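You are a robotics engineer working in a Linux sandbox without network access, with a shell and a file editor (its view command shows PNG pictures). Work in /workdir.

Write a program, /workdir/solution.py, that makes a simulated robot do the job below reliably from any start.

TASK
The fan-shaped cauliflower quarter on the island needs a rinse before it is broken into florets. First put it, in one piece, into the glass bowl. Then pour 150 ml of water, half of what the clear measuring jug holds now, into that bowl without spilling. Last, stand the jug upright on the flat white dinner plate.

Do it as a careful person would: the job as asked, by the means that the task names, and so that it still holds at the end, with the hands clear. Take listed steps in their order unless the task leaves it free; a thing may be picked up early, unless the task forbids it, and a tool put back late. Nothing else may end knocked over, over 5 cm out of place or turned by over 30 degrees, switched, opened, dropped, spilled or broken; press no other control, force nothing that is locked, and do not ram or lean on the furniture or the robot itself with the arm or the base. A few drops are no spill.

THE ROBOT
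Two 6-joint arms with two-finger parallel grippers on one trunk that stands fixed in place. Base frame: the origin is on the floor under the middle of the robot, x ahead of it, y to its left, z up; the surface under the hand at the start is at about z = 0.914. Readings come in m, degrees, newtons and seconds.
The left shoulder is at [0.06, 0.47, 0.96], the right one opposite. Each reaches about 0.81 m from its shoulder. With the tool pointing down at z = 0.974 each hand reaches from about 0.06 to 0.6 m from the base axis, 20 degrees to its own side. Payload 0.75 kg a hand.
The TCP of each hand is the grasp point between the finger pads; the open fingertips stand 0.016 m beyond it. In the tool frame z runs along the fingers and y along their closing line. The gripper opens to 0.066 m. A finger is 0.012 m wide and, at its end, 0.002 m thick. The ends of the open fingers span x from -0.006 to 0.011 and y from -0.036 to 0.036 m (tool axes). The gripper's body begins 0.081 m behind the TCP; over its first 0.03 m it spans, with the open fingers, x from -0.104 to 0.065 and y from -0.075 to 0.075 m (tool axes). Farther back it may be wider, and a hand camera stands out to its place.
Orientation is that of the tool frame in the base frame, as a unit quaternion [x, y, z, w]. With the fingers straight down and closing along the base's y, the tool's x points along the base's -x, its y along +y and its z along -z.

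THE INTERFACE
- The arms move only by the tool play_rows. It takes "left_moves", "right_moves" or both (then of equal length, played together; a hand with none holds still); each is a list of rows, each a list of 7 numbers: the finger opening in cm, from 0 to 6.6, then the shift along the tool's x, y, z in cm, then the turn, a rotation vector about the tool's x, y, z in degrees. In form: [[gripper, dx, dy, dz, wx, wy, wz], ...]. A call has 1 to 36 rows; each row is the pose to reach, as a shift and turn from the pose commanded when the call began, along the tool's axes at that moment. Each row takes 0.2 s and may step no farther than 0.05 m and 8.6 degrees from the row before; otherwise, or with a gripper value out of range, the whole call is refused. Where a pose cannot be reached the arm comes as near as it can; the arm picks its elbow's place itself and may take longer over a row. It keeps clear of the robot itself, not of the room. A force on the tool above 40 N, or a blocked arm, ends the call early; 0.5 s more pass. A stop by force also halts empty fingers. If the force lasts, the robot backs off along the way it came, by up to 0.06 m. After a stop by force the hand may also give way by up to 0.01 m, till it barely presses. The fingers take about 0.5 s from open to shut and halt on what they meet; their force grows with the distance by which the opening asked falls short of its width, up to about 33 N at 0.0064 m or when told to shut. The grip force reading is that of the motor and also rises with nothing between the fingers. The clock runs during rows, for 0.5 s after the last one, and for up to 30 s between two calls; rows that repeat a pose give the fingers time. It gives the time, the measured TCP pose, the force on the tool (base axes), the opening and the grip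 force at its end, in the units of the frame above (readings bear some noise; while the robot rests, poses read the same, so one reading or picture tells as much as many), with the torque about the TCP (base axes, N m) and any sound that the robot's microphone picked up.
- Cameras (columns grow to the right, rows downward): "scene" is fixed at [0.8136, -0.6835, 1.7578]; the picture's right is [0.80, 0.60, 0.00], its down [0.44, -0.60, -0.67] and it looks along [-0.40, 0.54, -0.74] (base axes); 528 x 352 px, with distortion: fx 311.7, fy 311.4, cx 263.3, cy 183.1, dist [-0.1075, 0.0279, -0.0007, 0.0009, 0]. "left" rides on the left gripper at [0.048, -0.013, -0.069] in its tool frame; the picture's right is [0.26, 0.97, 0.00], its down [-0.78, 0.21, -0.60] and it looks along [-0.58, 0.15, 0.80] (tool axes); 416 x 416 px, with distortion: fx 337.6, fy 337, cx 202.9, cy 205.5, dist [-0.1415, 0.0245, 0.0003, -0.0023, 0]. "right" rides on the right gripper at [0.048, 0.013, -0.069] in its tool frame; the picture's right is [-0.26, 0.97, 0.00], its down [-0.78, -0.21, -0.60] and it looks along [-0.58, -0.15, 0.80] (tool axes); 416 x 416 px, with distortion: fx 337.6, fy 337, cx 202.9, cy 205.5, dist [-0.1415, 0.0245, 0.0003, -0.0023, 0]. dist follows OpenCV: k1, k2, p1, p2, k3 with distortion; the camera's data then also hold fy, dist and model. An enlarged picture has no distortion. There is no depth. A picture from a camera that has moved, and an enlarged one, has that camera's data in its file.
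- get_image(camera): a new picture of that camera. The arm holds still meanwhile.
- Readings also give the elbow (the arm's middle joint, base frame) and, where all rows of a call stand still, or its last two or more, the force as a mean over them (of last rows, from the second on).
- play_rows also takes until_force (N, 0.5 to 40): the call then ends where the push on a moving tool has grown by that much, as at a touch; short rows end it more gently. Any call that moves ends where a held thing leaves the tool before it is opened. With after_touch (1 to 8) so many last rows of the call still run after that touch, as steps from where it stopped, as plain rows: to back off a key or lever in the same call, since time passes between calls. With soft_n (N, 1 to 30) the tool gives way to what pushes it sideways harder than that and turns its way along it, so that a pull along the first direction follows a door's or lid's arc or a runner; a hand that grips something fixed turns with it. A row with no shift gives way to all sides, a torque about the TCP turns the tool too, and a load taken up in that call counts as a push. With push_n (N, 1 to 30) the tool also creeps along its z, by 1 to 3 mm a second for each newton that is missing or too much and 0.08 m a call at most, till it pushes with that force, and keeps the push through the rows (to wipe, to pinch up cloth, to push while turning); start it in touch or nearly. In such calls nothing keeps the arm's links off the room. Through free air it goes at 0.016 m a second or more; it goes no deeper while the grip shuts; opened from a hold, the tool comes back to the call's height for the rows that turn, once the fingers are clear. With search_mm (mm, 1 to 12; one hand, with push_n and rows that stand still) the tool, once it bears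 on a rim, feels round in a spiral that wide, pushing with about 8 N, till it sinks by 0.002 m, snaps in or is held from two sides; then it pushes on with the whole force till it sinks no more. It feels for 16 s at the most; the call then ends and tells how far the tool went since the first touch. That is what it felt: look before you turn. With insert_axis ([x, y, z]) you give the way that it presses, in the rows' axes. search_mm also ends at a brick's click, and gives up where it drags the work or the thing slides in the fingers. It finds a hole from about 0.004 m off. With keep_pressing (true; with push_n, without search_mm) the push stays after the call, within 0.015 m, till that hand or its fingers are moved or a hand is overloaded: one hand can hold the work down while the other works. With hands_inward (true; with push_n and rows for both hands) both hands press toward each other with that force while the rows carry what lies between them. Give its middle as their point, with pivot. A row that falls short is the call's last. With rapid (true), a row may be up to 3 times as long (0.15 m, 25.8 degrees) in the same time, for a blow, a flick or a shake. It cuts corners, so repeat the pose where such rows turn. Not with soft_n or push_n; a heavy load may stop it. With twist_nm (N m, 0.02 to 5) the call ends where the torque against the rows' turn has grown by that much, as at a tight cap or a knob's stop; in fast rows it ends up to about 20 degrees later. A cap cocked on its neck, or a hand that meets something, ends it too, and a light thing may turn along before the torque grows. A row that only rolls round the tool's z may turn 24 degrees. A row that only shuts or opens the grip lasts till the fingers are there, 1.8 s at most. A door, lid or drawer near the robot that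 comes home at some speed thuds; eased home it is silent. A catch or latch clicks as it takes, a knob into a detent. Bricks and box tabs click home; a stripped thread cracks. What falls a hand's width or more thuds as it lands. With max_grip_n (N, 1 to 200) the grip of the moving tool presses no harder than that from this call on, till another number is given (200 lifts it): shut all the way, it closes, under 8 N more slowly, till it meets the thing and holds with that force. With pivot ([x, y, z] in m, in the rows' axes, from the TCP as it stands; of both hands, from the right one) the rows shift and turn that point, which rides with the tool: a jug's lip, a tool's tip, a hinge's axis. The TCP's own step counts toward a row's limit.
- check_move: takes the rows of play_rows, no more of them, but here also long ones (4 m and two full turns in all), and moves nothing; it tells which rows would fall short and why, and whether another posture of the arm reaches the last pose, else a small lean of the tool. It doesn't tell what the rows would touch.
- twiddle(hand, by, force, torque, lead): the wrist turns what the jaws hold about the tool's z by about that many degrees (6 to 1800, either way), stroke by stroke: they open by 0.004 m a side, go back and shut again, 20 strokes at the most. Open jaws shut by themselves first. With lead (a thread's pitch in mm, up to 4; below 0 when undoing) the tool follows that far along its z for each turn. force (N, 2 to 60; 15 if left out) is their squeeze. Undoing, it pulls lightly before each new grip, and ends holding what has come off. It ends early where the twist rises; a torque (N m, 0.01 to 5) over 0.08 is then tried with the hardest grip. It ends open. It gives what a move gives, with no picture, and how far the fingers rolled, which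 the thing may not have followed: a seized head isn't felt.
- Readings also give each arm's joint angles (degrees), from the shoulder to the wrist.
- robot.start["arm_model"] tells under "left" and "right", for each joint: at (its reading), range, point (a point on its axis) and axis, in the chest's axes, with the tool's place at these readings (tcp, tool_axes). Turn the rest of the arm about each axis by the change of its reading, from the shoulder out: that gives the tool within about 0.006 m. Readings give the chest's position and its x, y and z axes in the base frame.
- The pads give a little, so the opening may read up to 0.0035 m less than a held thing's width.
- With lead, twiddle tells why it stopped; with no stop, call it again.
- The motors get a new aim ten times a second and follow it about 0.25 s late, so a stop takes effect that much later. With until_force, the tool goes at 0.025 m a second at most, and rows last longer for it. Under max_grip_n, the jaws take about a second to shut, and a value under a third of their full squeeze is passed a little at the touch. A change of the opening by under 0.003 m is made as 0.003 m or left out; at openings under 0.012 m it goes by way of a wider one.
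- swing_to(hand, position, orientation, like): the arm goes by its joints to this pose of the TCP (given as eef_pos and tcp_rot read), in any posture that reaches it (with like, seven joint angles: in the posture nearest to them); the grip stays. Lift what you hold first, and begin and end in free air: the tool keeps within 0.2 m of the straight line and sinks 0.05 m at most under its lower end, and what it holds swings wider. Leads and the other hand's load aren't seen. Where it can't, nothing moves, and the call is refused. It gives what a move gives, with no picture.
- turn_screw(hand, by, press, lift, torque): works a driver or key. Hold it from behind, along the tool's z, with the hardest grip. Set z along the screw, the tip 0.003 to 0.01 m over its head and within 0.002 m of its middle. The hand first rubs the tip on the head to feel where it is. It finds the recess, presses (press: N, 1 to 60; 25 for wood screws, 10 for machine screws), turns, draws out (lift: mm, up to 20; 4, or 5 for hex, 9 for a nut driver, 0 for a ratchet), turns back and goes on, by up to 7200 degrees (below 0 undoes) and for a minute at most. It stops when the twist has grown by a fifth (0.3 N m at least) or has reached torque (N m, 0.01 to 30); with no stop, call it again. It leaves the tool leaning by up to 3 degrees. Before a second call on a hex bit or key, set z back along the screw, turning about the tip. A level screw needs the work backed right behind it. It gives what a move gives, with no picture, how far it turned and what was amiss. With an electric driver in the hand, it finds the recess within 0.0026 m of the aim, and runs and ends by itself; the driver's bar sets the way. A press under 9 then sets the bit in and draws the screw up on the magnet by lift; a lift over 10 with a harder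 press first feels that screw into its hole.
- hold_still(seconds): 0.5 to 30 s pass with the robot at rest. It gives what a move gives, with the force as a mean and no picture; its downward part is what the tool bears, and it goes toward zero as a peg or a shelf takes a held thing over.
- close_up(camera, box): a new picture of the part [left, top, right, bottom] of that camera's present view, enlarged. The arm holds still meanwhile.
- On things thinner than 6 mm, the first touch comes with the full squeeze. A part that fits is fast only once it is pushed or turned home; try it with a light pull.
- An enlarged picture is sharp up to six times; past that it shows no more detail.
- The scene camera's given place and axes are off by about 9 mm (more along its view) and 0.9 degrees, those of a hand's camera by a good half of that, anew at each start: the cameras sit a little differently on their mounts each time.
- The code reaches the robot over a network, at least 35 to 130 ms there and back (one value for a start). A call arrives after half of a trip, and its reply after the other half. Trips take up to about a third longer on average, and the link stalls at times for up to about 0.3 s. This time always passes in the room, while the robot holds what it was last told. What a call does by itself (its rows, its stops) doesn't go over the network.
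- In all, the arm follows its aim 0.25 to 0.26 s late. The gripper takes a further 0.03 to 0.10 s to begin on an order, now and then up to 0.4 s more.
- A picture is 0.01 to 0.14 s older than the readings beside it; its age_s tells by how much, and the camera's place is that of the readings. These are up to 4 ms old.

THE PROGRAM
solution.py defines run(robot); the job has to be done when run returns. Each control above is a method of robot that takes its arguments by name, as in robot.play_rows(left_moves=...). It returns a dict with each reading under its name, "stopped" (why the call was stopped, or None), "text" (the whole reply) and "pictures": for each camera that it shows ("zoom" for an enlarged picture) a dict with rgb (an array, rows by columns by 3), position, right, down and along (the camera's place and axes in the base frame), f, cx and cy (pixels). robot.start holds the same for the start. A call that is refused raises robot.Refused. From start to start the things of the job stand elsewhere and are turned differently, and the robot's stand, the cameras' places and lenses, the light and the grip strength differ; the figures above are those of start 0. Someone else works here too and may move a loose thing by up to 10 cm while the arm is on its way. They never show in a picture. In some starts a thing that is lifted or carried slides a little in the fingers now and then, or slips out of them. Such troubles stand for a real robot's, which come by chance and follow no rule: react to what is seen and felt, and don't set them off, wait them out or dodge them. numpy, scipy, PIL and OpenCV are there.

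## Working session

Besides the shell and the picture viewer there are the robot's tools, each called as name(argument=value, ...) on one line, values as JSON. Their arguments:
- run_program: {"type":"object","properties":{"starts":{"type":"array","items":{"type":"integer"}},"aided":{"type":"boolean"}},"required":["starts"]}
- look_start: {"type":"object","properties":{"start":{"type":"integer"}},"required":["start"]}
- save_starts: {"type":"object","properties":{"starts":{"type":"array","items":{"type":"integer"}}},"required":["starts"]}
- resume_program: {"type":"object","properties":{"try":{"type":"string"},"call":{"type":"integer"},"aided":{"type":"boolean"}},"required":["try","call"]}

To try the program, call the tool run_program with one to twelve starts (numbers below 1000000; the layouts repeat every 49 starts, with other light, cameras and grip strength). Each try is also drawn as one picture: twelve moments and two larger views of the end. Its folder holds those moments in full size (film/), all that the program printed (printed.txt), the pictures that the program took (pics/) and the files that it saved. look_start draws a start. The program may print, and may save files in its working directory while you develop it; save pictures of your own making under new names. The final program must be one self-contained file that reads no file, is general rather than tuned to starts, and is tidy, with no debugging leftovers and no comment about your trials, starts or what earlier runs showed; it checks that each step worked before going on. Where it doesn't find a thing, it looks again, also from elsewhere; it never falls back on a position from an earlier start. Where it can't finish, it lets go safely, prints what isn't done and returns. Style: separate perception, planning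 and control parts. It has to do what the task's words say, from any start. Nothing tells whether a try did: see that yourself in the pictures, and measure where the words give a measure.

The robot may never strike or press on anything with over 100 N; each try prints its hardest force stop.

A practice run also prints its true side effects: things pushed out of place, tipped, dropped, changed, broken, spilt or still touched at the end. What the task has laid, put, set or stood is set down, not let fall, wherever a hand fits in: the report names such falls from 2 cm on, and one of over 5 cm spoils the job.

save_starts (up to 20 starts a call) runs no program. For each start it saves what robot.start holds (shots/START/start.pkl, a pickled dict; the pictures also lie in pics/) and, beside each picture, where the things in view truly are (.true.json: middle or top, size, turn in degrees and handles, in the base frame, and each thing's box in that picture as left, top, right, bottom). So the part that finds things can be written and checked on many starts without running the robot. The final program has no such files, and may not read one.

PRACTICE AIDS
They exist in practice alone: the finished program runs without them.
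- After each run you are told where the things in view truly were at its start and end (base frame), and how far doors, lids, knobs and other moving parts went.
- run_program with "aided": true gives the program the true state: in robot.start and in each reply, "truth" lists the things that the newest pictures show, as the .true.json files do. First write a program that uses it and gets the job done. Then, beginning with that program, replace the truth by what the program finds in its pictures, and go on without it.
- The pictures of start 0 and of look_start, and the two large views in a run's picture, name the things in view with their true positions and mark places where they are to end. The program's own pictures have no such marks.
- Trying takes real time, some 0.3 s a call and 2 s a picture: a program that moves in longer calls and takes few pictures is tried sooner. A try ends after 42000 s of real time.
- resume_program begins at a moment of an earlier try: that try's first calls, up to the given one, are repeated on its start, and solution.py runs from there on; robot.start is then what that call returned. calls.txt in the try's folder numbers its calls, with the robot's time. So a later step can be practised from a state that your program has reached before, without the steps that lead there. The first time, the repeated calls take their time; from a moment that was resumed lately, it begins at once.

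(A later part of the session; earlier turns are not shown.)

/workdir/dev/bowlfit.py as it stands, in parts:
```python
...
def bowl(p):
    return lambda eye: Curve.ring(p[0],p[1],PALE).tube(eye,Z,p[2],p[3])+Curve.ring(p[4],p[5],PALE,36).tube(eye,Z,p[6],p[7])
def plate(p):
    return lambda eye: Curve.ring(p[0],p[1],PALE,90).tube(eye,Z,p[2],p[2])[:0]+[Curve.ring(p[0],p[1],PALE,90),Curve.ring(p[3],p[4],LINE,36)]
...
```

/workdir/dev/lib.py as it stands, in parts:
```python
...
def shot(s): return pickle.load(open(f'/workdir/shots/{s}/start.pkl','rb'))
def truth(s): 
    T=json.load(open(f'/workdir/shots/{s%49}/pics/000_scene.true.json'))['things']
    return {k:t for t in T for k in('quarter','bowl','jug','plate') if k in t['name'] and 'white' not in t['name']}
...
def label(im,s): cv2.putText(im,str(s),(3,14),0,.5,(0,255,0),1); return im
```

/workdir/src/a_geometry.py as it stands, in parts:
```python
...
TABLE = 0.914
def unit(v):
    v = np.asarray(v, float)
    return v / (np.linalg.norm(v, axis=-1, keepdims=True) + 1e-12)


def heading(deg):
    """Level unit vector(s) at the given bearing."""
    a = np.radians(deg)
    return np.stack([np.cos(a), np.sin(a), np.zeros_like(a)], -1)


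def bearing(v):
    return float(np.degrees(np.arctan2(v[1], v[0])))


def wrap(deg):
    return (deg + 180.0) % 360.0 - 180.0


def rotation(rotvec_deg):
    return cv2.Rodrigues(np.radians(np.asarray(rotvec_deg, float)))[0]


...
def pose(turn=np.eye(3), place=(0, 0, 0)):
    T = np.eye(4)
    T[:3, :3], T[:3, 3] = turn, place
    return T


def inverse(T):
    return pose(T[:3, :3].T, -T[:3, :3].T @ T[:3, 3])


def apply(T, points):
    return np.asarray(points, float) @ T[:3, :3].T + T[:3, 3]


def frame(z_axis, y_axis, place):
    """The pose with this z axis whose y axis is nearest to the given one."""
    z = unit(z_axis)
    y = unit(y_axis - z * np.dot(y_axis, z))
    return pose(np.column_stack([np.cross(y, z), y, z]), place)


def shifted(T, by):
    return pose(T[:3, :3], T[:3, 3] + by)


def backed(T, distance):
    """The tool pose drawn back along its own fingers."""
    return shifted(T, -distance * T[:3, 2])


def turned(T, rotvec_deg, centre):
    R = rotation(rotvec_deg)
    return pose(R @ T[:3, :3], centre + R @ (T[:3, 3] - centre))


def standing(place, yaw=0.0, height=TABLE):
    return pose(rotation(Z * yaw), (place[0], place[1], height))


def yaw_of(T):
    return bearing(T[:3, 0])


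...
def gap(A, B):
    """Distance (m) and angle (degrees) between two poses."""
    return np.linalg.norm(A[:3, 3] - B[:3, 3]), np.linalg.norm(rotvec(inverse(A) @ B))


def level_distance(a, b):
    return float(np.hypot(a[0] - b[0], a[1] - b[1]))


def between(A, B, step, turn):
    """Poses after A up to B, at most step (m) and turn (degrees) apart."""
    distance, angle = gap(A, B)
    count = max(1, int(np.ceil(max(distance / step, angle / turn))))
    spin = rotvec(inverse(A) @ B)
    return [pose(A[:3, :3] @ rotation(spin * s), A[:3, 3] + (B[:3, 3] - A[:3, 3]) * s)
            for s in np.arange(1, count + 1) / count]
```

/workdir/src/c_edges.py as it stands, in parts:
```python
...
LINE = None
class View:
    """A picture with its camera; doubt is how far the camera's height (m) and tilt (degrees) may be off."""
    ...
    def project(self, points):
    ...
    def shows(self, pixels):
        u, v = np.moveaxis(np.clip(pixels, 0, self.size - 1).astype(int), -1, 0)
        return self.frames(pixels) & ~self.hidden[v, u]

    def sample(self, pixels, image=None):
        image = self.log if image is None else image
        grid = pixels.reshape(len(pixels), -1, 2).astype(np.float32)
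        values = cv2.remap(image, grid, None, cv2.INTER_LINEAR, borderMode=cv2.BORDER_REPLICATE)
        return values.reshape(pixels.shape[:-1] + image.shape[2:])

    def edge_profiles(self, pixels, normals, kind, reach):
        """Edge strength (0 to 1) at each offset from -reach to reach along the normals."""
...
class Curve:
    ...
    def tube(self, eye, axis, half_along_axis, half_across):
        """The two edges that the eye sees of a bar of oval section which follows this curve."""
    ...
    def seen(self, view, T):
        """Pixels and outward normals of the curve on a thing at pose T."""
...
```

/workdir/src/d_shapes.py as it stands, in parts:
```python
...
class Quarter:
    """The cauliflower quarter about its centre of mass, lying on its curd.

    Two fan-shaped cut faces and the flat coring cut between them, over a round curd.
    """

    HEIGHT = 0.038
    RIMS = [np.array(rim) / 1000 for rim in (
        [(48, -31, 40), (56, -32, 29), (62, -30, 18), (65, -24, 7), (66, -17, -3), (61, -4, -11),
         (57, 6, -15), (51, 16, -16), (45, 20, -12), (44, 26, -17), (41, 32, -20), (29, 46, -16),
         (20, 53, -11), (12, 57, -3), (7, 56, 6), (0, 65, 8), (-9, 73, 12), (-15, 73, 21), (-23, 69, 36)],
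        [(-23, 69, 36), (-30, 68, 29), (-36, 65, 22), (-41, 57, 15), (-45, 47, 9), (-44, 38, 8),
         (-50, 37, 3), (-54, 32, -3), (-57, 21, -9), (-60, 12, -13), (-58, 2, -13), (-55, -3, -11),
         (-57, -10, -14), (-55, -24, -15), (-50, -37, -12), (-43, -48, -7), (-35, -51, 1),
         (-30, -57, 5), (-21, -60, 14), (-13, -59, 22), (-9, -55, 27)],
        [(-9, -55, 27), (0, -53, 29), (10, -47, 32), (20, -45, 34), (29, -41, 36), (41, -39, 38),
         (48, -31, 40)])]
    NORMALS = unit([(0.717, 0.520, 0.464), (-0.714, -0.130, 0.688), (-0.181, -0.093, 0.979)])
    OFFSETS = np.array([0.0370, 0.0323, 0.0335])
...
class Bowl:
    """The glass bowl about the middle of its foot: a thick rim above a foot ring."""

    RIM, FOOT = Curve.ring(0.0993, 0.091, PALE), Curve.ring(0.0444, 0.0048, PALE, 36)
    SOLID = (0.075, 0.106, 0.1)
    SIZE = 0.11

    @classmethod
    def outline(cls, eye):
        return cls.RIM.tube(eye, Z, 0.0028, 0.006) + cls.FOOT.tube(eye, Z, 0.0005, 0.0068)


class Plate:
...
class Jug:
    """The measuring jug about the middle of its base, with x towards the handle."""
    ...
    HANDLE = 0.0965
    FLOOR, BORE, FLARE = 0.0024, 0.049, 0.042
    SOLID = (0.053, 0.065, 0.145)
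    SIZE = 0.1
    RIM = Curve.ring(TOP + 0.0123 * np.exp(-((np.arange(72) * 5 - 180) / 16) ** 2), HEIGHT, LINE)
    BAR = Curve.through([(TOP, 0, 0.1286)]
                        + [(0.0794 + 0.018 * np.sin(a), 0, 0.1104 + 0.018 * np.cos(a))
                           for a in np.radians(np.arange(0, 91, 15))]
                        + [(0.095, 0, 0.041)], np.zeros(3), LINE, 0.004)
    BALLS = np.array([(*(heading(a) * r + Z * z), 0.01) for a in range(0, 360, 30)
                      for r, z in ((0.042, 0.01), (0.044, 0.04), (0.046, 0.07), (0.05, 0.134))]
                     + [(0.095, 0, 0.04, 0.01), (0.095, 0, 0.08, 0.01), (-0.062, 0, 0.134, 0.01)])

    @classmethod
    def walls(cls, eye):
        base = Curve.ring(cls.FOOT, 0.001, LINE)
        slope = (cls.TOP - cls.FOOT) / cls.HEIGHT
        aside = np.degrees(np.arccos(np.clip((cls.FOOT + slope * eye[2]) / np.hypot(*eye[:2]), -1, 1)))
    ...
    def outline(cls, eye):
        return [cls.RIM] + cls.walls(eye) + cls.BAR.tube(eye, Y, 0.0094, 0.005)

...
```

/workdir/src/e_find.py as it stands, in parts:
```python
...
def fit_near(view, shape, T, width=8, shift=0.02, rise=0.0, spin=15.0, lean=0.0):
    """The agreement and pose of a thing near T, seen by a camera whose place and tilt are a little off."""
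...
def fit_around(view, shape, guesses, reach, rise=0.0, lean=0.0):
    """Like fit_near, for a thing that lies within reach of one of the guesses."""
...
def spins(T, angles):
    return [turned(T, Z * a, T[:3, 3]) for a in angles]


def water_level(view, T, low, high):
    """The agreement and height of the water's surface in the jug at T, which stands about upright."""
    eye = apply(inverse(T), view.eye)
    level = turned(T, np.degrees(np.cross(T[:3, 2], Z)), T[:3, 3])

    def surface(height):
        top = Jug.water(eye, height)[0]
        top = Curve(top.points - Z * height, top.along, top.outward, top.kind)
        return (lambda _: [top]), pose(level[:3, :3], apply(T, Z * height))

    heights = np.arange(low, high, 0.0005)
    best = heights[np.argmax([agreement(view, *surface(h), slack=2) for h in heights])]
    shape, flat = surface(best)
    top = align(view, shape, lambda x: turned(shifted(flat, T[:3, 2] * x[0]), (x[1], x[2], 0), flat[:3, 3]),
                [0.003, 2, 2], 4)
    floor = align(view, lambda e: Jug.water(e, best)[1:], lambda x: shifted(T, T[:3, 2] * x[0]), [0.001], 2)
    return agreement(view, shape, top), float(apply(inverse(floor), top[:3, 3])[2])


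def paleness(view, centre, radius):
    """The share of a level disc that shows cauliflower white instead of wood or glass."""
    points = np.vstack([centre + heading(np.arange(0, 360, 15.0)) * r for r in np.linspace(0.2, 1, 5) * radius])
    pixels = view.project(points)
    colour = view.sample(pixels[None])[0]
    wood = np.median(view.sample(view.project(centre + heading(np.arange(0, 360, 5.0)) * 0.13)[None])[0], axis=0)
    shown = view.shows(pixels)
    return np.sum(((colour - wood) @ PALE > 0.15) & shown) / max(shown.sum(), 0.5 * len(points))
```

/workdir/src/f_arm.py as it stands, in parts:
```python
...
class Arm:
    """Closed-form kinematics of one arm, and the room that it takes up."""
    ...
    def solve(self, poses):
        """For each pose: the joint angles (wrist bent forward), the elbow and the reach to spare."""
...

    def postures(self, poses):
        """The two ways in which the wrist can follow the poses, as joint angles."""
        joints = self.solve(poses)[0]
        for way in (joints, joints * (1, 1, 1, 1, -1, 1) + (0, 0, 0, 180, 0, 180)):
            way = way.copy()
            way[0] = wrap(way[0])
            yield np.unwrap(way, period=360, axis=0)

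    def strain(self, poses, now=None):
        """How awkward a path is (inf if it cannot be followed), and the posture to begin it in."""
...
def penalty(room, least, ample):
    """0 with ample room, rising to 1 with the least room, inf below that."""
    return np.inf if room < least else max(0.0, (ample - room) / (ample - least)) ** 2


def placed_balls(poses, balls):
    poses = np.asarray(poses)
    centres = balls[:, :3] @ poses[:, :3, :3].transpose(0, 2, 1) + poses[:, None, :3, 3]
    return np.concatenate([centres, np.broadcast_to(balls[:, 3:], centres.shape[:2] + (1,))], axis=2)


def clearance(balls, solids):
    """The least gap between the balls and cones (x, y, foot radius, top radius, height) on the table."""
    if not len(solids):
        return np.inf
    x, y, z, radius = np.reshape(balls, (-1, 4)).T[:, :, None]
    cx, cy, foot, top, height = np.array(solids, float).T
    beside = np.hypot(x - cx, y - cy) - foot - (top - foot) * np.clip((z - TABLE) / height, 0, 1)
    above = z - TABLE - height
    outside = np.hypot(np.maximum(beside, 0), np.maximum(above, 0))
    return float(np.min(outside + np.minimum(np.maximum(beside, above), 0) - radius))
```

View /workdir/view/a.png

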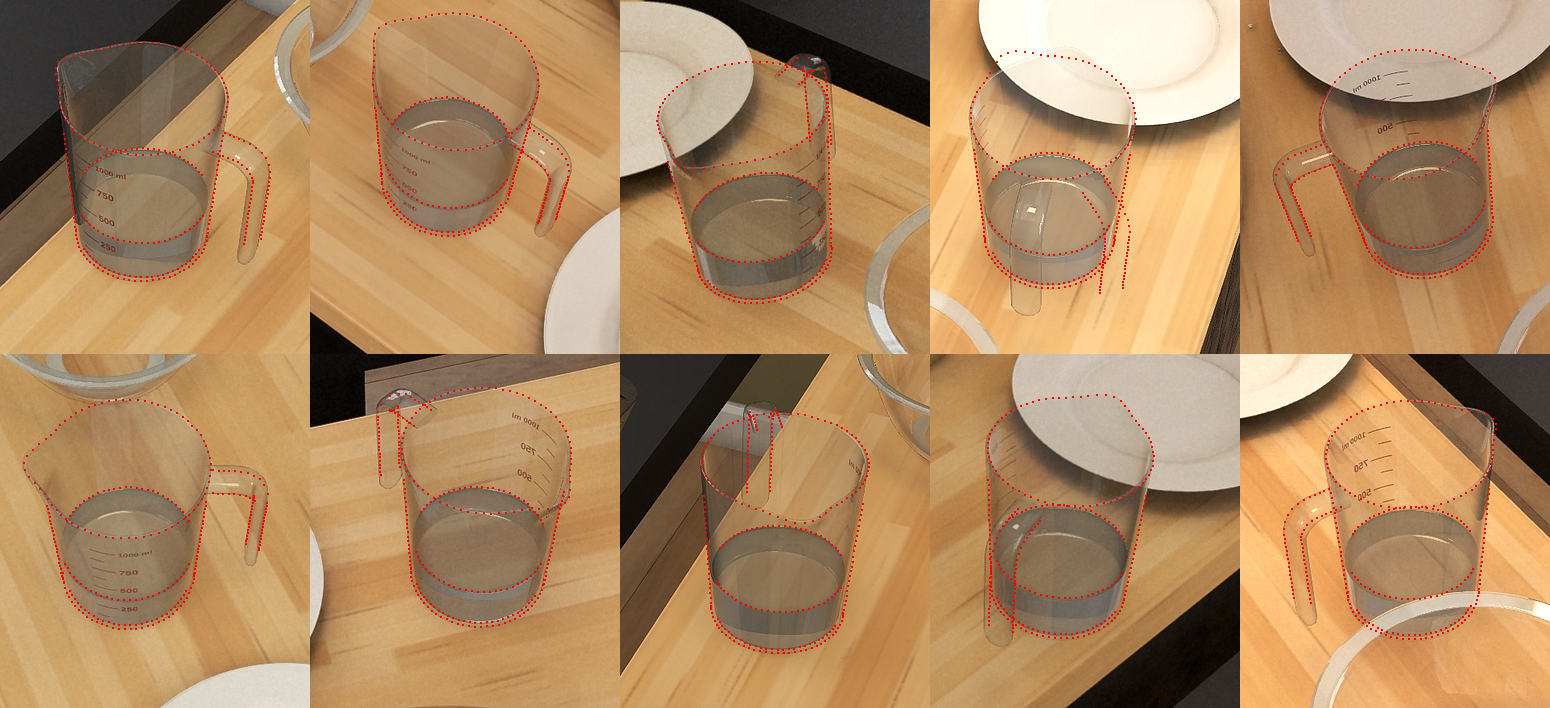

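```bash
cd /workdir; sed -i 's/+ \[(0.095, 0, 0.041)\]/+ [(0.0946, 0, 0.031)]/' src/d_shapes.py; python3 - <<'E'
s=open('/workdir/src/e_find.py').read()
s=s.replace('''def water_level(''','''def fit_jug(view, shape, guess, reach):
    """Like fit_around, for a jug that may be turned any way: its body first, then its handle."""
    fit = fit_around(view, shape, spins(guess, range(0, 360, 30)), reach)
    ways = spins(fit[1], range(0, 360, 2))
    scores = []
    for T in ways:
        sides = Jug.BAR.tube(apply(inverse(T), view.eye), Y, *Jug.BAR_SECTION)
        scores.append(np.mean(np.min([view.edge_profiles(*side.seen(view, T), LINE, 2).max(axis=1)
                                      for side in sides], axis=0)))
    peaks = np.where(scores >= ndimage.maximum_filter1d(scores, 11, mode="wrap"), scores, 0)
    fits = [fit_near(view, shape, ways[i], 3, spin=3) for i in np.argsort(-peaks)[:3]]
    return max(fits + [fit], key=lambda f: f[0])


def water_level(''')
open('/workdir/src/e_find.py','w').write(s)
s=open('/workdir/src/d_shapes.py').read()
s=s.replace("cls.BAR.tube(eye, Y, 0.0094, 0.005)","cls.BAR.tube(eye, Y, *cls.BAR_SECTION)").replace("    BALLS = np.array([(*(heading(a) * r","    BAR_SECTION = (0.0094, 0.005)\n    BALLS = np.array([(*(heading(a) * r")
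s=s.replace('''    HEIGHT = 0.038
    RIMS''','''    HEIGHT = 0.038
    PROPPED, PROPPED_HEIGHT = rotation((50.1, 18.2, -0.6)), 0.047
    SOLID = (0.06, 0.065, 0.12)
    SIZE = 0.08
    RIMS''')
s=s.replace('''    Two fan-shaped cut faces and the flat coring cut between them, over a round curd.
''','''    Two fan-shaped cut faces and the flat coring cut between them, over a round curd.
    It also rests propped on its broad end, with the floret at its narrow end raised.
''')
s=s.replace('''    SOLID = (0.075, 0.106, 0.1)
    SIZE = 0.11
''','''    INSIDE = ((0.0, 0.04, 0.055, 0.068, 0.081, 0.093), (0.009, 0.009, 0.017, 0.032, 0.058, 0.094))
    SOLID = (0.075, 0.106, 0.1)
    SIZE = 0.11
''')
open('/workdir/src/d_shapes.py','w').write(s)
s=open('/workdir/src/a_geometry.py').read()
s=s.replace('''def shifted(T, by):''','''def aimed(towards, pitch, place):
    """The tool pointing at a bearing and pitched down, its fingers closing level."""
    ahead = heading(towards)
    return frame(ahead * np.cos(np.radians(pitch)) - Z * np.sin(np.radians(pitch)), np.cross(Z, ahead), place)


def shifted(T, by):''')
s=s.replace('''            for s in np.arange(1, count + 1) / count]

''','''            for s in np.arange(1, count + 1) / count]


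def through(poses, step, turn):
    """The path from the first pose through the others, in short steps."""
    return poses[:1] + [T for A, B in zip(poses, poses[1:]) for T in between(A, B, step, turn)]

''')
open('/workdir/src/a_geometry.py','w').write(s)
s=open('/workdir/src/f_arm.py').read()
s=s.replace('''    def postures(self, poses):''','''    def tool_poses(self, joints):
        swivel, lean, bend, *wrist = np.radians(np.asarray(joints) * self.signs).T
        upper, forearm = (Rotation.from_euler("ZY", np.column_stack([swivel, a]))
                          for a in (lean + self.CRANK, lean + bend))
        turns = (forearm * Rotation.from_euler("ZYZ", np.column_stack(wrist))).as_matrix()
        places = (self.shoulder + upper.apply(Z * self.UPPER) + forearm.apply(Z * self.FOREARM)
                  + turns[:, :, 2] * self.HAND)
        return [pose(R, p) for R, p in zip(turns, places)]

    def postures(self, poses):''')
s=s.replace('''def clearance(balls, solids):
    """The least gap between the balls and cones (x, y, foot radius, top radius, height) on the table."""
    if not len(solids):
        return np.inf
    x, y, z, radius = np.reshape(balls, (-1, 4)).T[:, :, None]
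    cx, cy, foot, top, height = np.array(solids, float).T
    beside = np.hypot(x - cx, y - cy) - foot - (top - foot) * np.clip((z - TABLE) / height, 0, 1)
    above = z - TABLE - height
    outside = np.hypot(np.maximum(beside, 0), np.maximum(above, 0))
    return float(np.min(outside + np.minimum(np.maximum(beside, above), 0) - radius))
''','''def clearance(balls, things):
    """The least gap between the balls and the things ({kind: pose}), each taken as a cone on the table."""
    x, y, z, radius = np.reshape(balls, (-1, 4)).T[:, :, None]
    cx, cy, foot, top, height = np.array([(*T[:2, 3], *kind.SOLID) for kind, T in things.items()]).T
    beside = np.hypot(x - cx, y - cy) - foot - (top - foot) * np.clip((z - TABLE) / height, 0, 1)
    above = z - TABLE - height
    outside = np.hypot(np.maximum(beside, 0), np.maximum(above, 0))
    return float(np.min(outside + np.minimum(np.maximum(beside, above), 0) - radius))


def separation(balls, others):
    a, b = np.reshape(balls, (-1, 1, 4)), np.reshape(others, (1, -1, 4))
    return float(np.min(np.linalg.norm(a[..., :3] - b[..., :3], axis=2) - a[..., 3] - b[..., 3]))


def without(things, kind):
    return {k: T for k, T in things.items() if k is not kind}


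def tool_cost(arm, poses, things, now=None):
    """The cost of taking the tool along the poses (inf if it cannot be done), and the posture to begin in."""
    cost, posture = arm.strain(poses, now)
    if np.isfinite(cost):
        cost += penalty(clearance(arm.balls(poses), things), 0.012, 0.045)
    return cost, posture


def free_route(arm, start, now, goal, posture, things, other_arm):
    """Legs through free air to a goal in a given posture: (pose, None) goes straight, (pose, joints) swings."""
    def raised(T, by):
        return shifted(T, by * (Z - 0.4 * unit((T[:3, 3] - arm.shoulder) * (1, 1, 0))))

    def room(poses):
        balls = arm.balls(poses)
        return min(clearance(balls, things), separation(balls, other_arm) - 0.02,
                   np.min(balls[..., 2] - balls[..., 3]) - TABLE)

    def straight(poses, joints):
        path = through(poses, 0.02, 5)
        way = min(arm.postures(path), key=lambda w: np.abs(w[0] - joints).sum())
        followed = (arm.solve(path)[2].min() > 0.002 and np.all((way > arm.low) & (way < arm.high))
                    and np.abs(np.diff(way, axis=0)).max() < 30)
        return way[-1], room(path) if followed else -np.inf

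    leaving, arriving = (min(0.035, room([T]) - 0.005) for T in (start, goal))
    end, free = straight([start, goal], now)
    if free > min(leaving, arriving) and np.abs(end - posture).max() < 30 and gap(start, goal)[0] < 0.15:
        return [(goal, None)]
    for up, down in sorted(itertools.product(np.arange(0, 0.25, 0.04), repeat=2), key=sum):
        A, B = raised(start, up), raised(goal, down)
        (first, out), (last, back) = straight([start, A], now), straight([goal, B], posture)
        if out > leaving and back > arriving and room(arm.tool_poses(np.linspace(first, last, 30))) > 0.045:
            return [(A, None)] * bool(up) + [(B, last)] + [(goal, None)] * bool(down)
    return None


def viewpoints(arm, camera, point, distance, things, other_arm, clutter=()):
    """Tool poses, with postures, from which the hand's camera has a clear view of the point; best first."""
    options = []
    outward = bearing(point - arm.shoulder)
    for aside, pitch, far in itertools.product(range(-75, 76, 15), (65, 75, 85), (1.0, 1.25)):
        T = aimed(outward + aside, pitch, np.zeros(3))
        eye = T @ camera
        T = shifted(T, point - eye[:3, 3] - distance * far * eye[:3, 2])
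        cost, posture = arm.strain([T])
        balls = arm.balls([T])
        sight = np.insert(point - np.outer(np.linspace(0.02, distance * far, 12), eye[:3, 2]), 3, 0, axis=1)
        cost += (penalty(clearance(balls, things), 0.05, 0.09) + penalty(separation(balls, other_arm), 0.07, 0.14)
                 + 2 * penalty(separation(sight, other_arm), -0.05, 0.07)
                 + 0.1 * abs(aside) / 75 + 0.01 * abs(pitch - 75) + 0.5 * (far - 1))
        for place in clutter:
            cost += 0.5 * abs(unit((place - point) * (1, 1, 0)) @ unit(eye[:3, 2] * (1, 1, 0))) ** 2
        if np.isfinite(cost):
            options.append((cost, T, posture))
    return [option[1:] for option in sorted(options, key=lambda option: option[0])]
''')
open('/workdir/src/f_arm.py','w').write(s)
E
cat > src/g_plan.py <<'E'
# ----------------------------------------------------------------------------
# Planning: how to handle the quarter
# ----------------------------------------------------------------------------

FINGER_MIDDLE, FINGERTIP = 0.0026, 0.016


def from_fingertips(T):
    """The tool pose that puts the point midway between the fingertips at T."""
    return T @ pose(place=(-FINGER_MIDDLE, 0, -FINGERTIP))


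class Cradle:
    """Lifting the narrow end on two fingers rolls the quarter onto its broad end."""

    OPENING = 0.026
    AXIS, NARROW_END = heading(19), heading(109)
    CONTACT = 0.002 * AXIS + 0.058 * NARROW_END - 0.002 * Z
    TOOL = from_fingertips(aimed(-71, 30, CONTACT))

    @classmethod
    def path(cls, Q):
        tool, axis, rolling = Q @ cls.TOOL, Q[:3, :3] @ cls.AXIS, cls.rolling()
        path = [shifted(tool, apply(Q, point) - apply(Q, cls.CONTACT)) for point in rolling]
        return path, shifted(path[-1], 0.05 * np.cross(Z, axis) + 0.02 * Z)

    @classmethod
    def rolling(cls):
        T = np.eye(4)
        floor = Quarter.POINTS[:, 2].min()
        for _ in range(17):
            yield apply(T, cls.CONTACT)
            points = apply(T, Quarter.POINTS)
            T = turned(T, 3 * cls.AXIS, points[points[:, 2] < points[:, 2].min() + 0.002].mean(axis=0))
            T = shifted(T, Z * (floor - apply(T, Quarter.POINTS)[:, 2].min()))


class Pinch:
    """The raised end of the propped quarter, between the coring cut and the underside."""

    OPENING, FORCE, WIDTHS = 0.056, 10.0, (0.022, 0.041)
    NORMAL = Quarter.NORMALS[2]
    END = unit(np.cross(NORMAL, heading(17.7)))
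    ACROSS = np.cross(END, NORMAL)
    TOOL = from_fingertips(frame(-END, 0.05 * ACROSS - NORMAL, 0.005 * ACROSS + 0.057 * END + 0.0145 * NORMAL))


def in_bowl(Q, bowl, above=0.0):
    """The quarter, turned as Q, where it lies deepest in the bowl without touching; raised by above."""
    points = Quarter.POINTS @ Q[:3, :3].T

    def height(aside):
        return np.max(np.interp(np.hypot(*(points[:, :2] + aside).T), *Bowl.INSIDE) - points[:, 2])

    aside = min(itertools.product(np.arange(-0.02, 0.021, 0.004), repeat=2), key=height)
    return pose(Q[:3, :3], bowl[:3, 3] + (*aside, height(aside) + above))


def way_into_bowl(arm, now, Q, held, things):
    """Poses of the held quarter from Q, over the rim, to the bowl's floor; None if there is no way."""
    best = (np.inf, None)
    for spin in range(-90, 91, 10):
        end = in_bowl(turned(Q, Z * spin, Q[:3, 3]), things[Bowl])
        top = TABLE + Bowl.SOLID[2] + Quarter.PROPPED_HEIGHT + 0.03
        way = [Q] + [shifted(T, Z * (top - T[2, 3])) for T in (Q, end)] + [end]
        tools = [T @ held for T in through(way, 0.03, 10)]
        cost = arm.strain(tools, now)[0] + 0.2 * abs(spin) / 90
        cost += penalty(clearance(arm.balls(tools), {k: things[k] for k in things if k not in (Bowl, Quarter)}),
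                        0.012, 0.045)
        best = min(best, (cost, way), key=lambda option: option[0])
    return best[1]


# ----------------------------------------------------------------------------
# Planning: how to handle the jug
# ----------------------------------------------------------------------------


class Grip:
    """A way for one arm to hold the jug: by the handle to carry it, or by the rim to turn it where it stands."""

    def __init__(self, arm, tool, carries):
        self.arm, self.tool, self.carries = arm, tool, carries
        self.opening = 0.034 if carries else 0.05
        self.price = 1.0 if carries else 1.3

    @classmethod
    def every(cls, arms):
        for arm, side in itertools.product(arms, (90, -90)):
            on_handle = aimed(side, HANDLE_PITCH, (Jug.HANDLE, 0, 0.106 - 0.0004 * HANDLE_PITCH))
            yield cls(arm, on_handle @ pose(place=(-FINGER_MIDDLE, 0, HANDLE_DEPTH)), True)
            for at in (-135, -105, -75, -45, 45, 75, 105, 135):
                yield cls(arm, aimed(at + side, 55, heading(at) * 0.059 + Z * 0.137), False)

    def cost(self, jugs, things, now=None):
        """The cost of moving the held jug along these poses, and the posture to begin in."""
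        cost, posture = tool_cost(self.arm, [J @ self.tool for J in jugs], things, now)
        if np.isfinite(cost):
            cost += penalty(clearance(placed_balls(jugs, Jug.BALLS), things), 0.0, 0.03)
        return cost, posture

    def cost_at_rest(self, J, things):
        """The cost of taking or leaving the jug where it stands at J."""
        tool = J @ self.tool
        return tool_cost(self.arm, [backed(tool, 0.07), tool, shifted(tool, Z * 0.05)], things)[0]


HANDLE_PITCH, HANDLE_DEPTH = 30, 0.006


def pouring(bowl, side, tilt):
    """The jug's pose at a tilt, pouring from a bearing of the bowl: upright it hangs beside the rim."""
    out, height = (np.interp(tilt, (0, 50, 60), values) for values in ((0.14, 0.035, 0.03), (0.195, 0.175, 0.16)))
    R = rotation(Z * side) @ rotation(-Y * tilt)
    return pose(R, bowl[:3, 3] + heading(side) * out + Z * height - R @ Jug.LIP)


def carrying(start, end, height, long_way):
    """The jug's poses from start to end, upright, with its base at least this high between them."""
    spin = wrap(yaw_of(end) - yaw_of(start))
    spin -= 360 * np.sign(spin) * long_way
    shares = np.linspace(0, 1, 2 + int(max(abs(spin) / 8, level_distance(start[:3, 3], end[:3, 3]) / 0.03)))
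    return ([start] + [standing(start[:3, 3] + (end - start)[:3, 3] * s, yaw_of(start) + spin * s, TABLE + height)
                       for s in shares] + [end])


class Carry:
    """One hold on the jug: the grip, the jug's path, and the bowl's side if the path leads to the pour."""

    def __init__(self, grip, posture, path, side=None):
        self.grip, self.posture, self.path, self.side = grip, posture, path, side


class JugRoutes:
    """The cheapest chain of holds that takes the jug to the bowl and then onto the plate.

    Between two holds the jug rests on the table, where the other hand or another grip takes over.
    """

    YAWS = range(0, 360, 15)
    TILTS = (0, 12, 25, 38, 50, 62, 76)

    def __init__(self, arms, things, home):
        self.things = without(things, Jug)
        self.grips = list(Grip.every(arms))
        self.jug = things[Jug]
        spots = [standing(place, yaw) for place in self.free_spots(home) for yaw in self.YAWS]
        in_place = [standing(self.jug[:3, 3], yaw_of(self.jug) + yaw) for yaw in self.YAWS]
        on_plate = [standing(things[Plate][:3, 3], yaw, TABLE + Plate.FLOOR) for yaw in self.YAWS]
        self.rests = in_place + spots + on_plate
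        self.on_plate = np.arange(len(self.rests)) >= len(in_place + spots)
        self.holds = np.array([[g.cost_at_rest(J, self.things) if g.carries or i < len(in_place) else np.inf
                                for i, J in enumerate(self.rests)] for g in self.grips])
        self.crowding = np.array([0 if done else penalty(clearance(placed_balls([J], Jug.BALLS), self.things), 0.012, 0.04)
                                  for J, done in zip(self.rests, self.on_plate)])
        self.pours = np.array([[g.cost([pouring(things[Bowl], side, t) for t in self.TILTS], self.things)[0]
                                if g.carries else np.inf for side in self.YAWS] for g in self.grips])
        self.after = self.costs_to_go(np.where(self.on_plate, 0.0, np.inf), np.inf)
        finishing = self.pours.min(axis=1) + (self.holds + self.crowding + self.after).min(axis=1)
        self.before = self.costs_to_go(np.full(len(self.rests), np.inf), finishing) + np.where(self.on_plate, np.inf, 0)

    def free_spots(self, home):
        """Places on the table, since they lie among things that stand on it, with room for the jug."""
        feet = np.float32([T[:2, 3] for T in self.things.values()] + [home[:2]])
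        top = cv2.convexHull(feet)
        middle = (self.things[Bowl][:2, 3] + self.things[Plate][:2, 3]) / 2
        spots = [middle + shift for shift in itertools.product(np.arange(-0.15, 0.151, 0.05), repeat=2)]
        return [home] + [p for p in spots if cv2.pointPolygonTest(top, tuple(p), True) > -0.01
                         and clearance([(*p, TABLE + z, 0.06) for z in (0.02, 0.1)], self.things) > 0.025]

    def costs_to_go(self, costs, finishing):
        prices = np.array([g.price for g in self.grips])
        for _ in range(4):
            onward = np.minimum((self.holds + self.crowding + costs).min(axis=1), finishing)
            costs = np.minimum(costs, (self.holds + (prices + onward)[:, None]).min(axis=0))
        return costs

    def options(self, index, to_pour):
        """What a grip may do next, as (cost to the job's end, where it takes the jug, side of the bowl)."""
        hold = self.holds[index] + self.crowding
        for J, cost in zip(self.rests, hold + (self.before if to_pour else self.after)):
            yield cost, J, None
        if to_pour:
            for side, cost in zip(self.YAWS, self.pours[index] + (hold + self.after).min()):
                yield cost, pouring(self.things[Bowl], side, 0), side

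    def next_carry(self, to_pour, held=None, now=None):
        """The best next Carry whose whole path can be followed, with the held grip if there is one."""
        options = []
        for index, grip in enumerate(self.grips):
            if held is None or (grip.arm is held.arm and gap(grip.tool, held.tool)[1] < 1):
                taking = 0 if held else grip.price + self.holds[index, 0]
                options += [(taking + cost + self.effort(end), grip, end, side)
                            for cost, end, side in self.options(index, to_pour) if np.isfinite(taking + cost)]
        best = (np.inf, None)
        for estimate, grip, end, side in sorted(options, key=lambda option: option[0])[:120]:
            if estimate >= best[0]:
                break
            tilting = [] if side is None else [pouring(self.things[Bowl], side, t) for t in self.TILTS]
            for height, long_way in itertools.product((0.06, 0.135) if grip.carries else (0.0,), (False, True)):
                path = carrying(self.jug, end, height, long_way)
                cost = grip.cost(path[1:-1] + tilting, self.things)[0]
                followed, posture = grip.arm.strain([J @ grip.tool for J in path + tilting], now)
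                if np.isfinite(followed):
                    best = min(best, (estimate + 0.5 * cost + 3 * max(height - 0.06, 0),
                                      Carry(grip, posture, path, side)), key=lambda option: option[0])
        return best[1]

    def effort(self, end):
        return 0.3 * level_distance(self.jug[:3, 3], end[:3, 3]) + 0.001 * abs(wrap(yaw_of(end) - yaw_of(self.jug)))


E
cat > /tmp/a.py <<'E'
exec(open('dev/lib.py').read())
import time
st=shot(0); arms=[Arm(h,st) for h in('left','right')]
a=arms[0]; T=aimed(20,40,(.5,.3,1.0)); print(gap(a.tool_poses(a.solve([T])[0])[0],T))
for s in range(49):
    t=truth(s); q=t['quarter']['centre']; j=t['jug']
    W={Bowl:standing(t['bowl']['centre']),Plate:standing(t['plate']['centre']),Block:standing((q[0]+.291,q[1]-.53)),Jug:standing(np.array(j['centre'])-.012*heading(j['yaw']),j['yaw'])}
    home=W[Jug][:3,3]; todo=True; held=None; now=None; o=[]; t0=time.time()
    for k in range(7):
        R=JugRoutes(arms,W,home)
        if k==0: o.append(f'{R.before[0]:.1f} n{len(R.rests)//24}')
        c=R.next_carry(todo,held,now)
        if c is None: o.append('NONE'); break
        e=c.path[-1]; o.append(f"{c.grip.arm.side[0]}{'' if c.grip.carries else '-rim'}{'' if c.side is None else '-POUR'}({e[0,3]:.2f},{e[1,3]:.2f},{yaw_of(e):.0f},h{c.path[1][2,3]-TABLE:.2f})")
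        W[Jug]=e
        if c.side is not None:
            todo=False; held=c.grip; P=[J@held.tool for J in c.path]; now=min(held.arm.postures(P),key=lambda w:abs(w[0]-c.posture).sum())[-1]
        else:
            held=now=None
            if level_distance(e[:3,3],W[Plate][:3,3])<.01: break
    print(s,int(j['yaw']),*o,f'{(time.time()-t0)/(k+1):.1f}s',flush=True)
E
time python3 /tmp/a.py
```

```text
(np.float64(2.611973508064581e-13), np.float64(4.808675807286999e-11))
0 2 3.5 n14 r(0.37,-0.06,-120,h0.06) l-POUR(0.34,-0.02,-135,h0.06) l(0.34,-0.02,-135,h0.06) r(0.43,-0.38,180,h0.06) 0.6s
1 81 4.7 n13 l-rim(0.44,0.03,141,h0.00) r(0.44,0.03,-159,h0.06) l-POUR(0.29,0.07,-120,h0.06) l(0.29,0.07,-135,h0.06) r(0.42,-0.24,-165,h0.06) 0.5s
2 6 4.5 n9 r-rim(0.44,-0.05,-39,h0.00) r(0.41,-0.01,-120,h0.06) l-POUR(0.33,-0.01,-120,h0.06) l(0.33,-0.01,-135,h0.06) r(0.38,-0.30,180,h0.06) 0.4s
3 -64 3.1 n8 r-rim(0.35,-0.10,-139,h0.00) l-POUR(0.26,-0.04,-135,h0.06) l(0.26,-0.04,-135,h0.06) r(0.36,-0.37,165,h0.06) 0.4s
4 -92 1.3 n8 r-POUR(0.48,-0.09,-60,h0.06) r(0.36,-0.37,-60,h0.06) 0.4s
5 2 2.9 n7 r-rim(0.34,-0.11,-133,h0.00) r-POUR(0.23,0.14,165,h0.13) r(0.36,-0.37,165,h0.06) 0.4s
6 -170 2.2 n8 l-POUR(0.40,-0.02,-120,h0.06) l(0.48,-0.08,-150,h0.06) r(0.46,-0.32,180,h0.06) 0.4s
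7 -37 3.1 n10 r-rim(0.29,-0.10,-142,h0.00) l-POUR(0.26,-0.04,-135,h0.06) l(0.26,-0.04,-135,h0.06) r(0.36,-0.37,165,h0.06) 0.5s
8 98 4.0 n8 r(0.50,-0.07,180,h0.06) l-POUR(0.41,0.01,-135,h0.06) l(0.41,0.01,-135,h0.06) r(0.51,-0.32,180,h0.06) 0.4s
9 -172 3.2 n8 r(0.44,-0.10,-165,h0.06) l-POUR(0.31,-0.02,-135,h0.06) l(0.31,-0.02,-135,h0.06) r(0.42,-0.34,180,h0.06) 0.4s
10 -9 4.1 n6 r(0.47,-0.01,-120,h0.06) l-POUR(0.45,0.01,-120,h0.06) l(0.50,-0.04,-150,h0.06) r(0.44,-0.27,-165,h0.06) 0.3s
11 86 1.6 n13 r-POUR(0.25,0.12,165,h0.06) r(0.38,-0.47,150,h0.06) 0.5s
12 10 4.1 n8 r(0.38,-0.13,-135,h0.06) r-POUR(0.20,0.17,165,h0.13) r(0.36,-0.37,165,h0.06) 0.4s
13 173 3.2 n8 r(0.40,-0.03,-165,h0.06) l-POUR(0.26,0.05,-135,h0.06) l(0.26,0.05,-135,h0.06) r(0.41,-0.27,-165,h0.06) 0.4s
14 -87 3.9 n9 r-rim(0.47,-0.06,-147,h0.00) l-POUR(0.50,0.00,-135,h0.06) l(0.47,-0.06,-150,h0.06) r(0.51,-0.32,180,h0.06) 0.4s
15 132 3.2 n9 r(0.44,-0.02,117,h0.06) l-POUR(0.45,0.42,105,h0.13) l(0.43,-0.03,105,h0.13) r(0.46,-0.27,105,h0.06) 0.4s
16 8 4.7 n10 r-rim(0.47,-0.08,-67,h0.00) r(0.43,-0.03,-120,h0.06) l-POUR(0.25,-0.03,-120,h0.06) l(0.25,-0.03,-135,h0.06) r(0.41,-0.32,180,h0.06) 0.5s
17 -23 3.2 n11 r(0.43,0.04,-105,h0.06) l-POUR(0.45,0.06,-105,h0.06) l(0.45,0.06,-105,h0.06) r(0.43,-0.24,-105,h0.06) 0.5s
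18 -40 3.5 n13 r(0.47,-0.03,-120,h0.06) l-POUR(0.43,0.02,-120,h0.06) l(0.47,-0.03,-150,h0.06) r(0.47,-0.34,180,h0.06) 0.5s
19 29 2.5 n16 l-POUR(0.62,0.40,60,h0.13) l(0.42,-0.08,90,h0.13) r(0.43,-0.39,90,h0.06) 0.6s
20 99 2.5 n10 r-rim(0.53,-0.19,144,h0.00) r-POUR(0.26,0.10,165,h0.13) r(0.51,-0.42,165,h0.13) 0.5s
21 -27 3.3 n6 r(0.45,-0.02,-120,h0.06) l-POUR(0.41,0.01,-120,h0.06) l(0.41,0.01,-135,h0.06) r(0.46,-0.27,-165,h0.06) 0.4s
22 170 2.2 n9 l-POUR(0.40,0.03,-120,h0.06) l(0.40,0.03,-105,h0.06) r(0.46,-0.27,-105,h0.06) 0.5s
23 -113 2.5 n11 r-rim(0.45,-0.15,-158,h0.00) r-POUR(0.25,0.12,165,h0.13) r(0.37,-0.43,150,h0.06) 0.5s
24 -151 2.2 n6 l-POUR(0.54,0.07,-120,h0.06) l(0.55,0.03,180,h0.06) r(0.51,-0.22,180,h0.06) 0.3s
25 90 2.2 n9 l-POUR(0.52,0.41,105,h0.13) l(0.44,-0.03,105,h0.13) r(0.51,-0.27,105,h0.06) 0.4s
26 30 3.1 n8 r-rim(0.30,-0.10,105,h0.00) r-POUR(0.20,0.17,165,h0.06) r(0.34,-0.34,165,h0.06) 0.4s
27 90 3.6 n5 l-POUR(0.62,0.35,75,h0.13) l(0.62,0.35,75,h0.06) l(0.62,0.35,75,h0.06) l(0.62,0.35,75,h0.06) l(0.62,0.35,75,h0.06) l(0.62,0.35,75,h0.06) l(0.62,0.35,75,h0.06) 0.3s
28 122 3.2 n17 r(0.40,-0.14,-165,h0.06) l-POUR(0.33,-0.06,-135,h0.06) l(0.33,-0.06,-135,h0.06) r(0.43,-0.47,165,h0.06) 0.6s
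29 104 1.8 n11 r-POUR(0.20,0.17,165,h0.06) r(0.36,-0.37,165,h0.06) 0.5s
30 166 2.2 n9 l-POUR(0.45,0.08,-120,h0.06) l(0.45,0.08,-165,h0.06) r(0.51,-0.22,-165,h0.06) 0.4s
31 7 3.5 n9 r(0.36,-0.06,-128,h0.06) l-POUR(0.27,0.00,-135,h0.06) l(0.27,0.00,-135,h0.06) r(0.37,-0.32,180,h0.06) 0.4s
32 19 4.9 n10 l-rim(0.44,0.01,-26,h0.00) r(0.44,0.01,-116,h0.06) l-POUR(0.45,0.03,-120,h0.06) l(0.47,-0.03,-150,h0.06) r(0.48,-0.27,-165,h0.06) 0.4s
33 -19 3.3 n10 r(0.37,0.05,-94,h0.06) l-POUR(0.35,0.08,-120,h0.06) l(0.35,0.08,-105,h0.06) r(0.41,-0.22,-105,h0.06) 0.5s
34 -4 5.9 n9 r-rim(0.47,-0.00,-34,h0.00) r(0.47,-0.00,-120,h0.06) l-POUR(0.35,0.01,-120,h0.06) l(0.35,0.01,-105,h0.06) r(0.37,-0.28,-105,h0.06) 0.4s
35 -105 3.6 n15 r(0.45,-0.08,-135,h0.06) l-POUR(0.27,0.00,-135,h0.06) l(0.27,0.00,-135,h0.06) r(0.37,-0.41,165,h0.06) 0.5s
36 -106 2.2 n19 l-POUR(0.35,0.08,-120,h0.06) l(0.35,0.08,-105,h0.06) r(0.36,-0.32,-105,h0.06) 0.6s
37 137 3.3 n8 r(0.51,-0.07,180,h0.06) l-POUR(0.41,0.01,-135,h0.06) l(0.41,0.01,-135,h0.06) r(0.51,-0.32,180,h0.06) 0.4s
38 -3 4.0 n10 l-rim(0.42,0.06,-108,h0.00) l-POUR(0.45,0.08,-120,h0.06) l(0.42,0.06,-105,h0.06) r(0.48,-0.21,-105,h0.06) 0.4s
39 -45 3.4 n12 r(0.37,0.02,-105,h0.06) l-POUR(0.35,0.03,-120,h0.06) l(0.35,0.03,-105,h0.06) r(0.37,-0.28,-105,h0.06) 0.5s
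40 -168 2.0 n7 l-POUR(0.30,-0.06,-135,h0.06) l(0.30,-0.06,-135,h0.06) r(0.36,-0.37,165,h0.06) 0.4s
41 90 inf n9 NONE 0.4s
42 -4 3.4 n14 r-rim(0.40,-0.12,41,h0.00) l-POUR(0.62,0.40,60,h0.13) l(0.42,-0.07,90,h0.13) r(0.43,-0.36,90,h0.06) 0.5s
43 -180 inf n5 NONE 0.3s
44 -178 2.2 n6 l-POUR(0.37,0.01,-135,h0.06) l(0.37,0.01,-135,h0.06) r(0.41,-0.32,180,h0.06) 0.3s
45 4 3.4 n8 r(0.41,-0.04,-120,h0.06) l-POUR(0.40,0.02,-120,h0.06) l(0.40,0.02,-135,h0.06) r(0.46,-0.27,-165,h0.06) 0.4s
46 -90 3.3 n9 r(0.45,0.01,-120,h0.06) l-POUR(0.40,0.03,-120,h0.06) l(0.40,0.03,-105,h0.06) r(0.42,-0.28,-105,h0.06) 0.4s
47 162 2.2 n13 l-POUR(0.50,0.03,-120,h0.06) l(0.50,-0.02,-150,h0.06) r(0.52,-0.31,180,h0.06) 0.4s
48 3 4.7 n11 l-rim(0.45,0.03,-27,h0.00) r(0.47,-0.01,-120,h0.06) l-POUR(0.40,0.03,-120,h0.06) l(0.40,0.03,-105,h0.06) r(0.43,-0.34,-105,h0.06) 0.4s
real	1m18.304s
user	1m18.344s
sys	0m0.072s
```

```bash
cd /workdir; python3 - <<'E'
s=open('/workdir/src/e_find.py').read()
s=s.replace('''def paleness(''','''def table_outline(view, feet):
    """The corners of the table's top: the wood around the feet of the things that stand on it."""
    cell = 0.01
    axes = [np.arange(low - 0.3, high + 0.3, cell) for low, high in zip(feet.min(axis=0), feet.max(axis=0))]
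    grid = np.stack(np.broadcast_arrays(axes[0][:, None], axes[1], TABLE), -1)
    pixels = view.project(grid)
    colour = view.sample(pixels)
    among = np.zeros(grid.shape[:2], np.uint8)
    cv2.fillConvexPoly(among, cv2.convexHull(((feet - grid[0, 0, :2]) / cell)[:, ::-1].astype(np.int32)), 1)
    warmth = colour[..., 0] - colour[..., 2]
    bare = (among > 0) & (warmth > np.median(warmth[among > 0]) - 0.1)
    off = colour - np.median(colour[bare & (colour[..., 1] >= np.median(colour[bare][:, 1]))], axis=0)
    wood = (np.abs(off.mean(axis=2)) < 0.2) & (np.ptp(off, axis=2) < 0.2) & view.shows(pixels)
    labels = ndimage.label(ndimage.binary_opening(wood, iterations=2))[0]
    top = np.isin(labels, labels[among > 0]) & (labels > 0)
    return cv2.convexHull(np.vstack([grid[top][:, :2], feet]).astype(np.float32))


def paleness(''')
open('/workdir/src/e_find.py','w').write(s)
s=open('/workdir/src/g_plan.py').read()
s=s.replace("aimed(at + side, 55,","aimed(at + side, 45,")
a=s.index("    def __init__(self, arms, things, home):"); b=s.index("        self.holds = np.array(")
s=s[:a]+'''    def __init__(self, arms, things, table, last_rest):
        self.things = without(things, Jug)
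        self.grips = list(Grip.every(arms))
        self.jug = things[Jug]
        in_place = spins(last_rest, self.YAWS)
        spots = [standing(place, yaw) for place in self.free_spots(table) for yaw in self.YAWS]
        on_plate = [standing(things[Plate][:3, 3], yaw, TABLE + Plate.FLOOR) for yaw in self.YAWS]
        self.rests = in_place + spots + on_plate
        self.on_plate = np.arange(len(self.rests)) >= len(in_place + spots)
'''+s[b:]
a=s.index("    def free_spots(self, home):"); b=s.index("    def costs_to_go(")
s=s[:a]+'''    def free_spots(self, table):
        """Places between the bowl and the plate, well inside the table's edge, with room for the jug."""
        middle = (self.things[Bowl][:2, 3] + self.things[Plate][:2, 3]) / 2
        spots = [middle + shift for shift in itertools.product(np.arange(-0.16, 0.161, 0.04), repeat=2)]
        return [p for p in spots if cv2.pointPolygonTest(table, tuple(p), True) > 0.065
                and clearance([(*p, TABLE + z, 0.06) for z in (0.02, 0.1)], self.things) > 0.02]

'''+s[b:]
open('/workdir/src/g_plan.py','w').write(s)
E
cat > /tmp/a.py <<'E'
exec(open('dev/lib.py').read())
import time
st=shot(0); arms=[Arm(h,st) for h in('left','right')]; E=[]
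for s in range(49):
    t=truth(s); q=t['quarter']['centre']; j=t['jug']
    W={Bowl:standing(t['bowl']['centre']),Plate:standing(t['plate']['centre']),Block:standing((q[0]+.291,q[1]-.53)),Jug:standing(np.array(j['centre'])-.012*heading(j['yaw']),j['yaw'])}
    v=View(shot(s)['pictures']['scene']); U=fit_around(v,Plate.outline,[W[Plate]],.06)[1]; v.pose=shifted(v.pose,(W[Plate]-U)[:3,3])
    tab=table_outline(v,np.array([T[:2,3] for T in W.values()]+[q[:2]]))
    xs=np.arange(.1,.6,.002); e=[xs[np.argmax([cv2.pointPolygonTest(tab,(x,q[1]-dy),False)>0 for x in xs])]-q[0] for dy in(.3,.5)]; E.append(e)
    home=W[Jug]; todo=True; held=None; now=None; o=[]; t0=time.time()
    for k in range(7):
        R=JugRoutes(arms,W,tab,home)
        if k==0: o.append(f'{R.before[0]:.1f} n{len(R.rests)//24}')
        c=R.next_carry(todo,held,now)
        if c is None: o.append('NONE'); break
        e=c.path[-1]; o.append(f"{c.grip.arm.side[0]}{'' if c.grip.carries else '-rim'}{'' if c.side is None else '-POUR'}({yaw_of(e):.0f}{'^' if c.path[1][2,3]>TABLE+.1 else ''})")
        W[Jug]=e
        if c.side is not None:
            todo=False; held=c.grip; P=[J@held.tool for J in c.path]; now=min(held.arm.postures(P),key=lambda w:abs(w[0]-c.posture).sum())[-1]
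        else:
            held=now=None; home=e
            if level_distance(e[:3,3],W[Plate][:3,3])<.01: break
    print(s,int(j['yaw']),*o,flush=True)
print((np.array(E).T*1000).round().astype(int))
E
time python3 /tmp/a.py
```

```text
0 2 3.5 n18 r(-120) l-POUR(-135) l(-150) r(180)
1 81 4.6 n19 l-rim(141) r(-159) l-POUR(-120) l(-105) r(-105)
2 6 4.4 n12 r-rim(-39) r(-120) l-POUR(-120) l(-135) r(180)
3 -64 3.1 n17 r-rim(-139) l-POUR(-135) l(-135) r(165)
4 -92 1.3 n17 r-POUR(-60) r(-60)
5 2 2.9 n15 r(-120) r-POUR(165) r(165)
6 -170 2.2 n17 l-POUR(-120) l(-150) r(180)
7 -37 3.2 n17 r-rim(-142) l-POUR(-135) l(-135) r(165)
8 98 3.0 n17 r(120) l-POUR(105^) l(105^) r(105)
9 -172 3.2 n15 r(-165) l-POUR(-135) l(-150) r(180)
10 -9 3.9 n14 r(-105) l-POUR(-120) l(-120) r(-120)
11 86 1.6 n26 r-POUR(165) r(150)
12 10 4.0 n17 r(-120) r-POUR(165) r(165)
13 173 3.2 n15 r(-165) l-POUR(-135) l(-135) r(-165)
14 -87 3.6 n25 r(-105) l-POUR(-135) l(-150) r(180)
15 132 3.2 n13 r(117) l-POUR(105^) l(120^) r(120)
16 8 4.6 n20 r-rim(128) r-rim(158) r(158) r(158) r(158) r(158) r(158)
17 -23 3.2 n16 r(-105) l-POUR(-105) l(-105) r(-105)
18 -40 3.3 n23 r(-120) l-POUR(-120) l(-150) r(180)
19 29 2.5 n35 l-POUR(60^) l(90^) r(90)
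20 99 2.5 n17 r-rim(159) r-POUR(165^) r(165^)
21 -27 3.2 n13 r(-120) l-POUR(-120) l(-120) r(-120)
22 170 2.2 n17 l-POUR(-120) l(-135) r(-165)
23 -113 2.5 n19 r-rim(-158) r-POUR(165^) r(150)
24 -151 2.1 n20 l-POUR(-120) l(-105) r(-105)
25 90 2.2 n14 l-POUR(105^) l(105^) r(105)
26 30 3.1 n14 r-rim(105) r-POUR(165) r(165)
27 90 3.0 n13 l-POUR(75^) l(105^) r(105)
28 122 3.2 n22 r(180) l-POUR(-135) l(-150) r(165)
29 104 1.8 n17 r-POUR(165) r(165)
30 166 2.2 n17 l-POUR(-120) l(-105) r(-105)
31 7 3.3 n16 r(-120) l-POUR(-135) l(-135) r(180)
32 19 3.9 n18 l-rim(94) l-POUR(105^) l(120^) r(105)
33 -19 3.3 n17 r(-94) l-POUR(-120) l(-105) r(-105)
34 -4 4.8 n17 l-rim(-49) r(-120) l-POUR(-120) l(-135) r(-165)
35 -105 3.3 n24 r(-120) l-POUR(-135) l(-135) r(165)
36 -106 2.1 n27 l-POUR(-120) l(-105) r(-105)
37 137 3.2 n17 r(-178) l-POUR(-135) l(-150) r(180)
38 -3 3.5 n17 l-rim(-108) l-POUR(-120) l(-108) r(-105)
39 -45 3.4 n17 r(-120) l-POUR(-120) l(-135) r(180)
40 -168 2.0 n17 l-POUR(-135) l(-135) r(165)
41 90 5.8 n19 r-rim(135) r(-150) l-POUR(-135) l(-150) r(180)
42 -4 3.2 n29 r(-105) l-POUR(-120) l(-105) r(-105)
43 -180 3.4 n9 r(-150) l-POUR(-120) l(-150) r(-165)
44 -178 2.2 n18 l-POUR(-135) l(-135) r(180)
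45 4 3.3 n14 r(-120) l-POUR(-120) l(-135) r(-165)
46 -90 3.3 n15 r(-120) l-POUR(-120) l(-120) r(-120)
47 162 2.2 n21 l-POUR(-120) l(-150) r(180)
48 3 4.6 n24 l-rim(-27) r(-120) l-POUR(-120) l(-150) r(180)
[[-230 -234 -240 -236 -248 -244 -232 -240 -236 -230 -234 -240 -244 -244 -252 -210 -236 -200 -230 -242 -240 -238 -230 -238 -234 -232 -216 -230 -230 -252 -224 -232 -240
  -230 -246 -244 -232 -228 -242 -228 -240 -242 -248 -242 -242 -236 -230 -234 -204]
 [-230 -234 -236 -236 -248 -236 -212 -236 -238 -230 -236 -238 -238 -234 -252 -144 -236 -228 -232 -240 -244 -238 -236 -238 -234 -232 -174 -230 -234 -182 -224 -232 -238
  -232 -240 -240 -232 -228 -238 -232 -236 -238 -244 -238 -240 -236 -230 -234 -234]]
real	2m5.132s
user	2m4.524s
sys	0m0.692s
```

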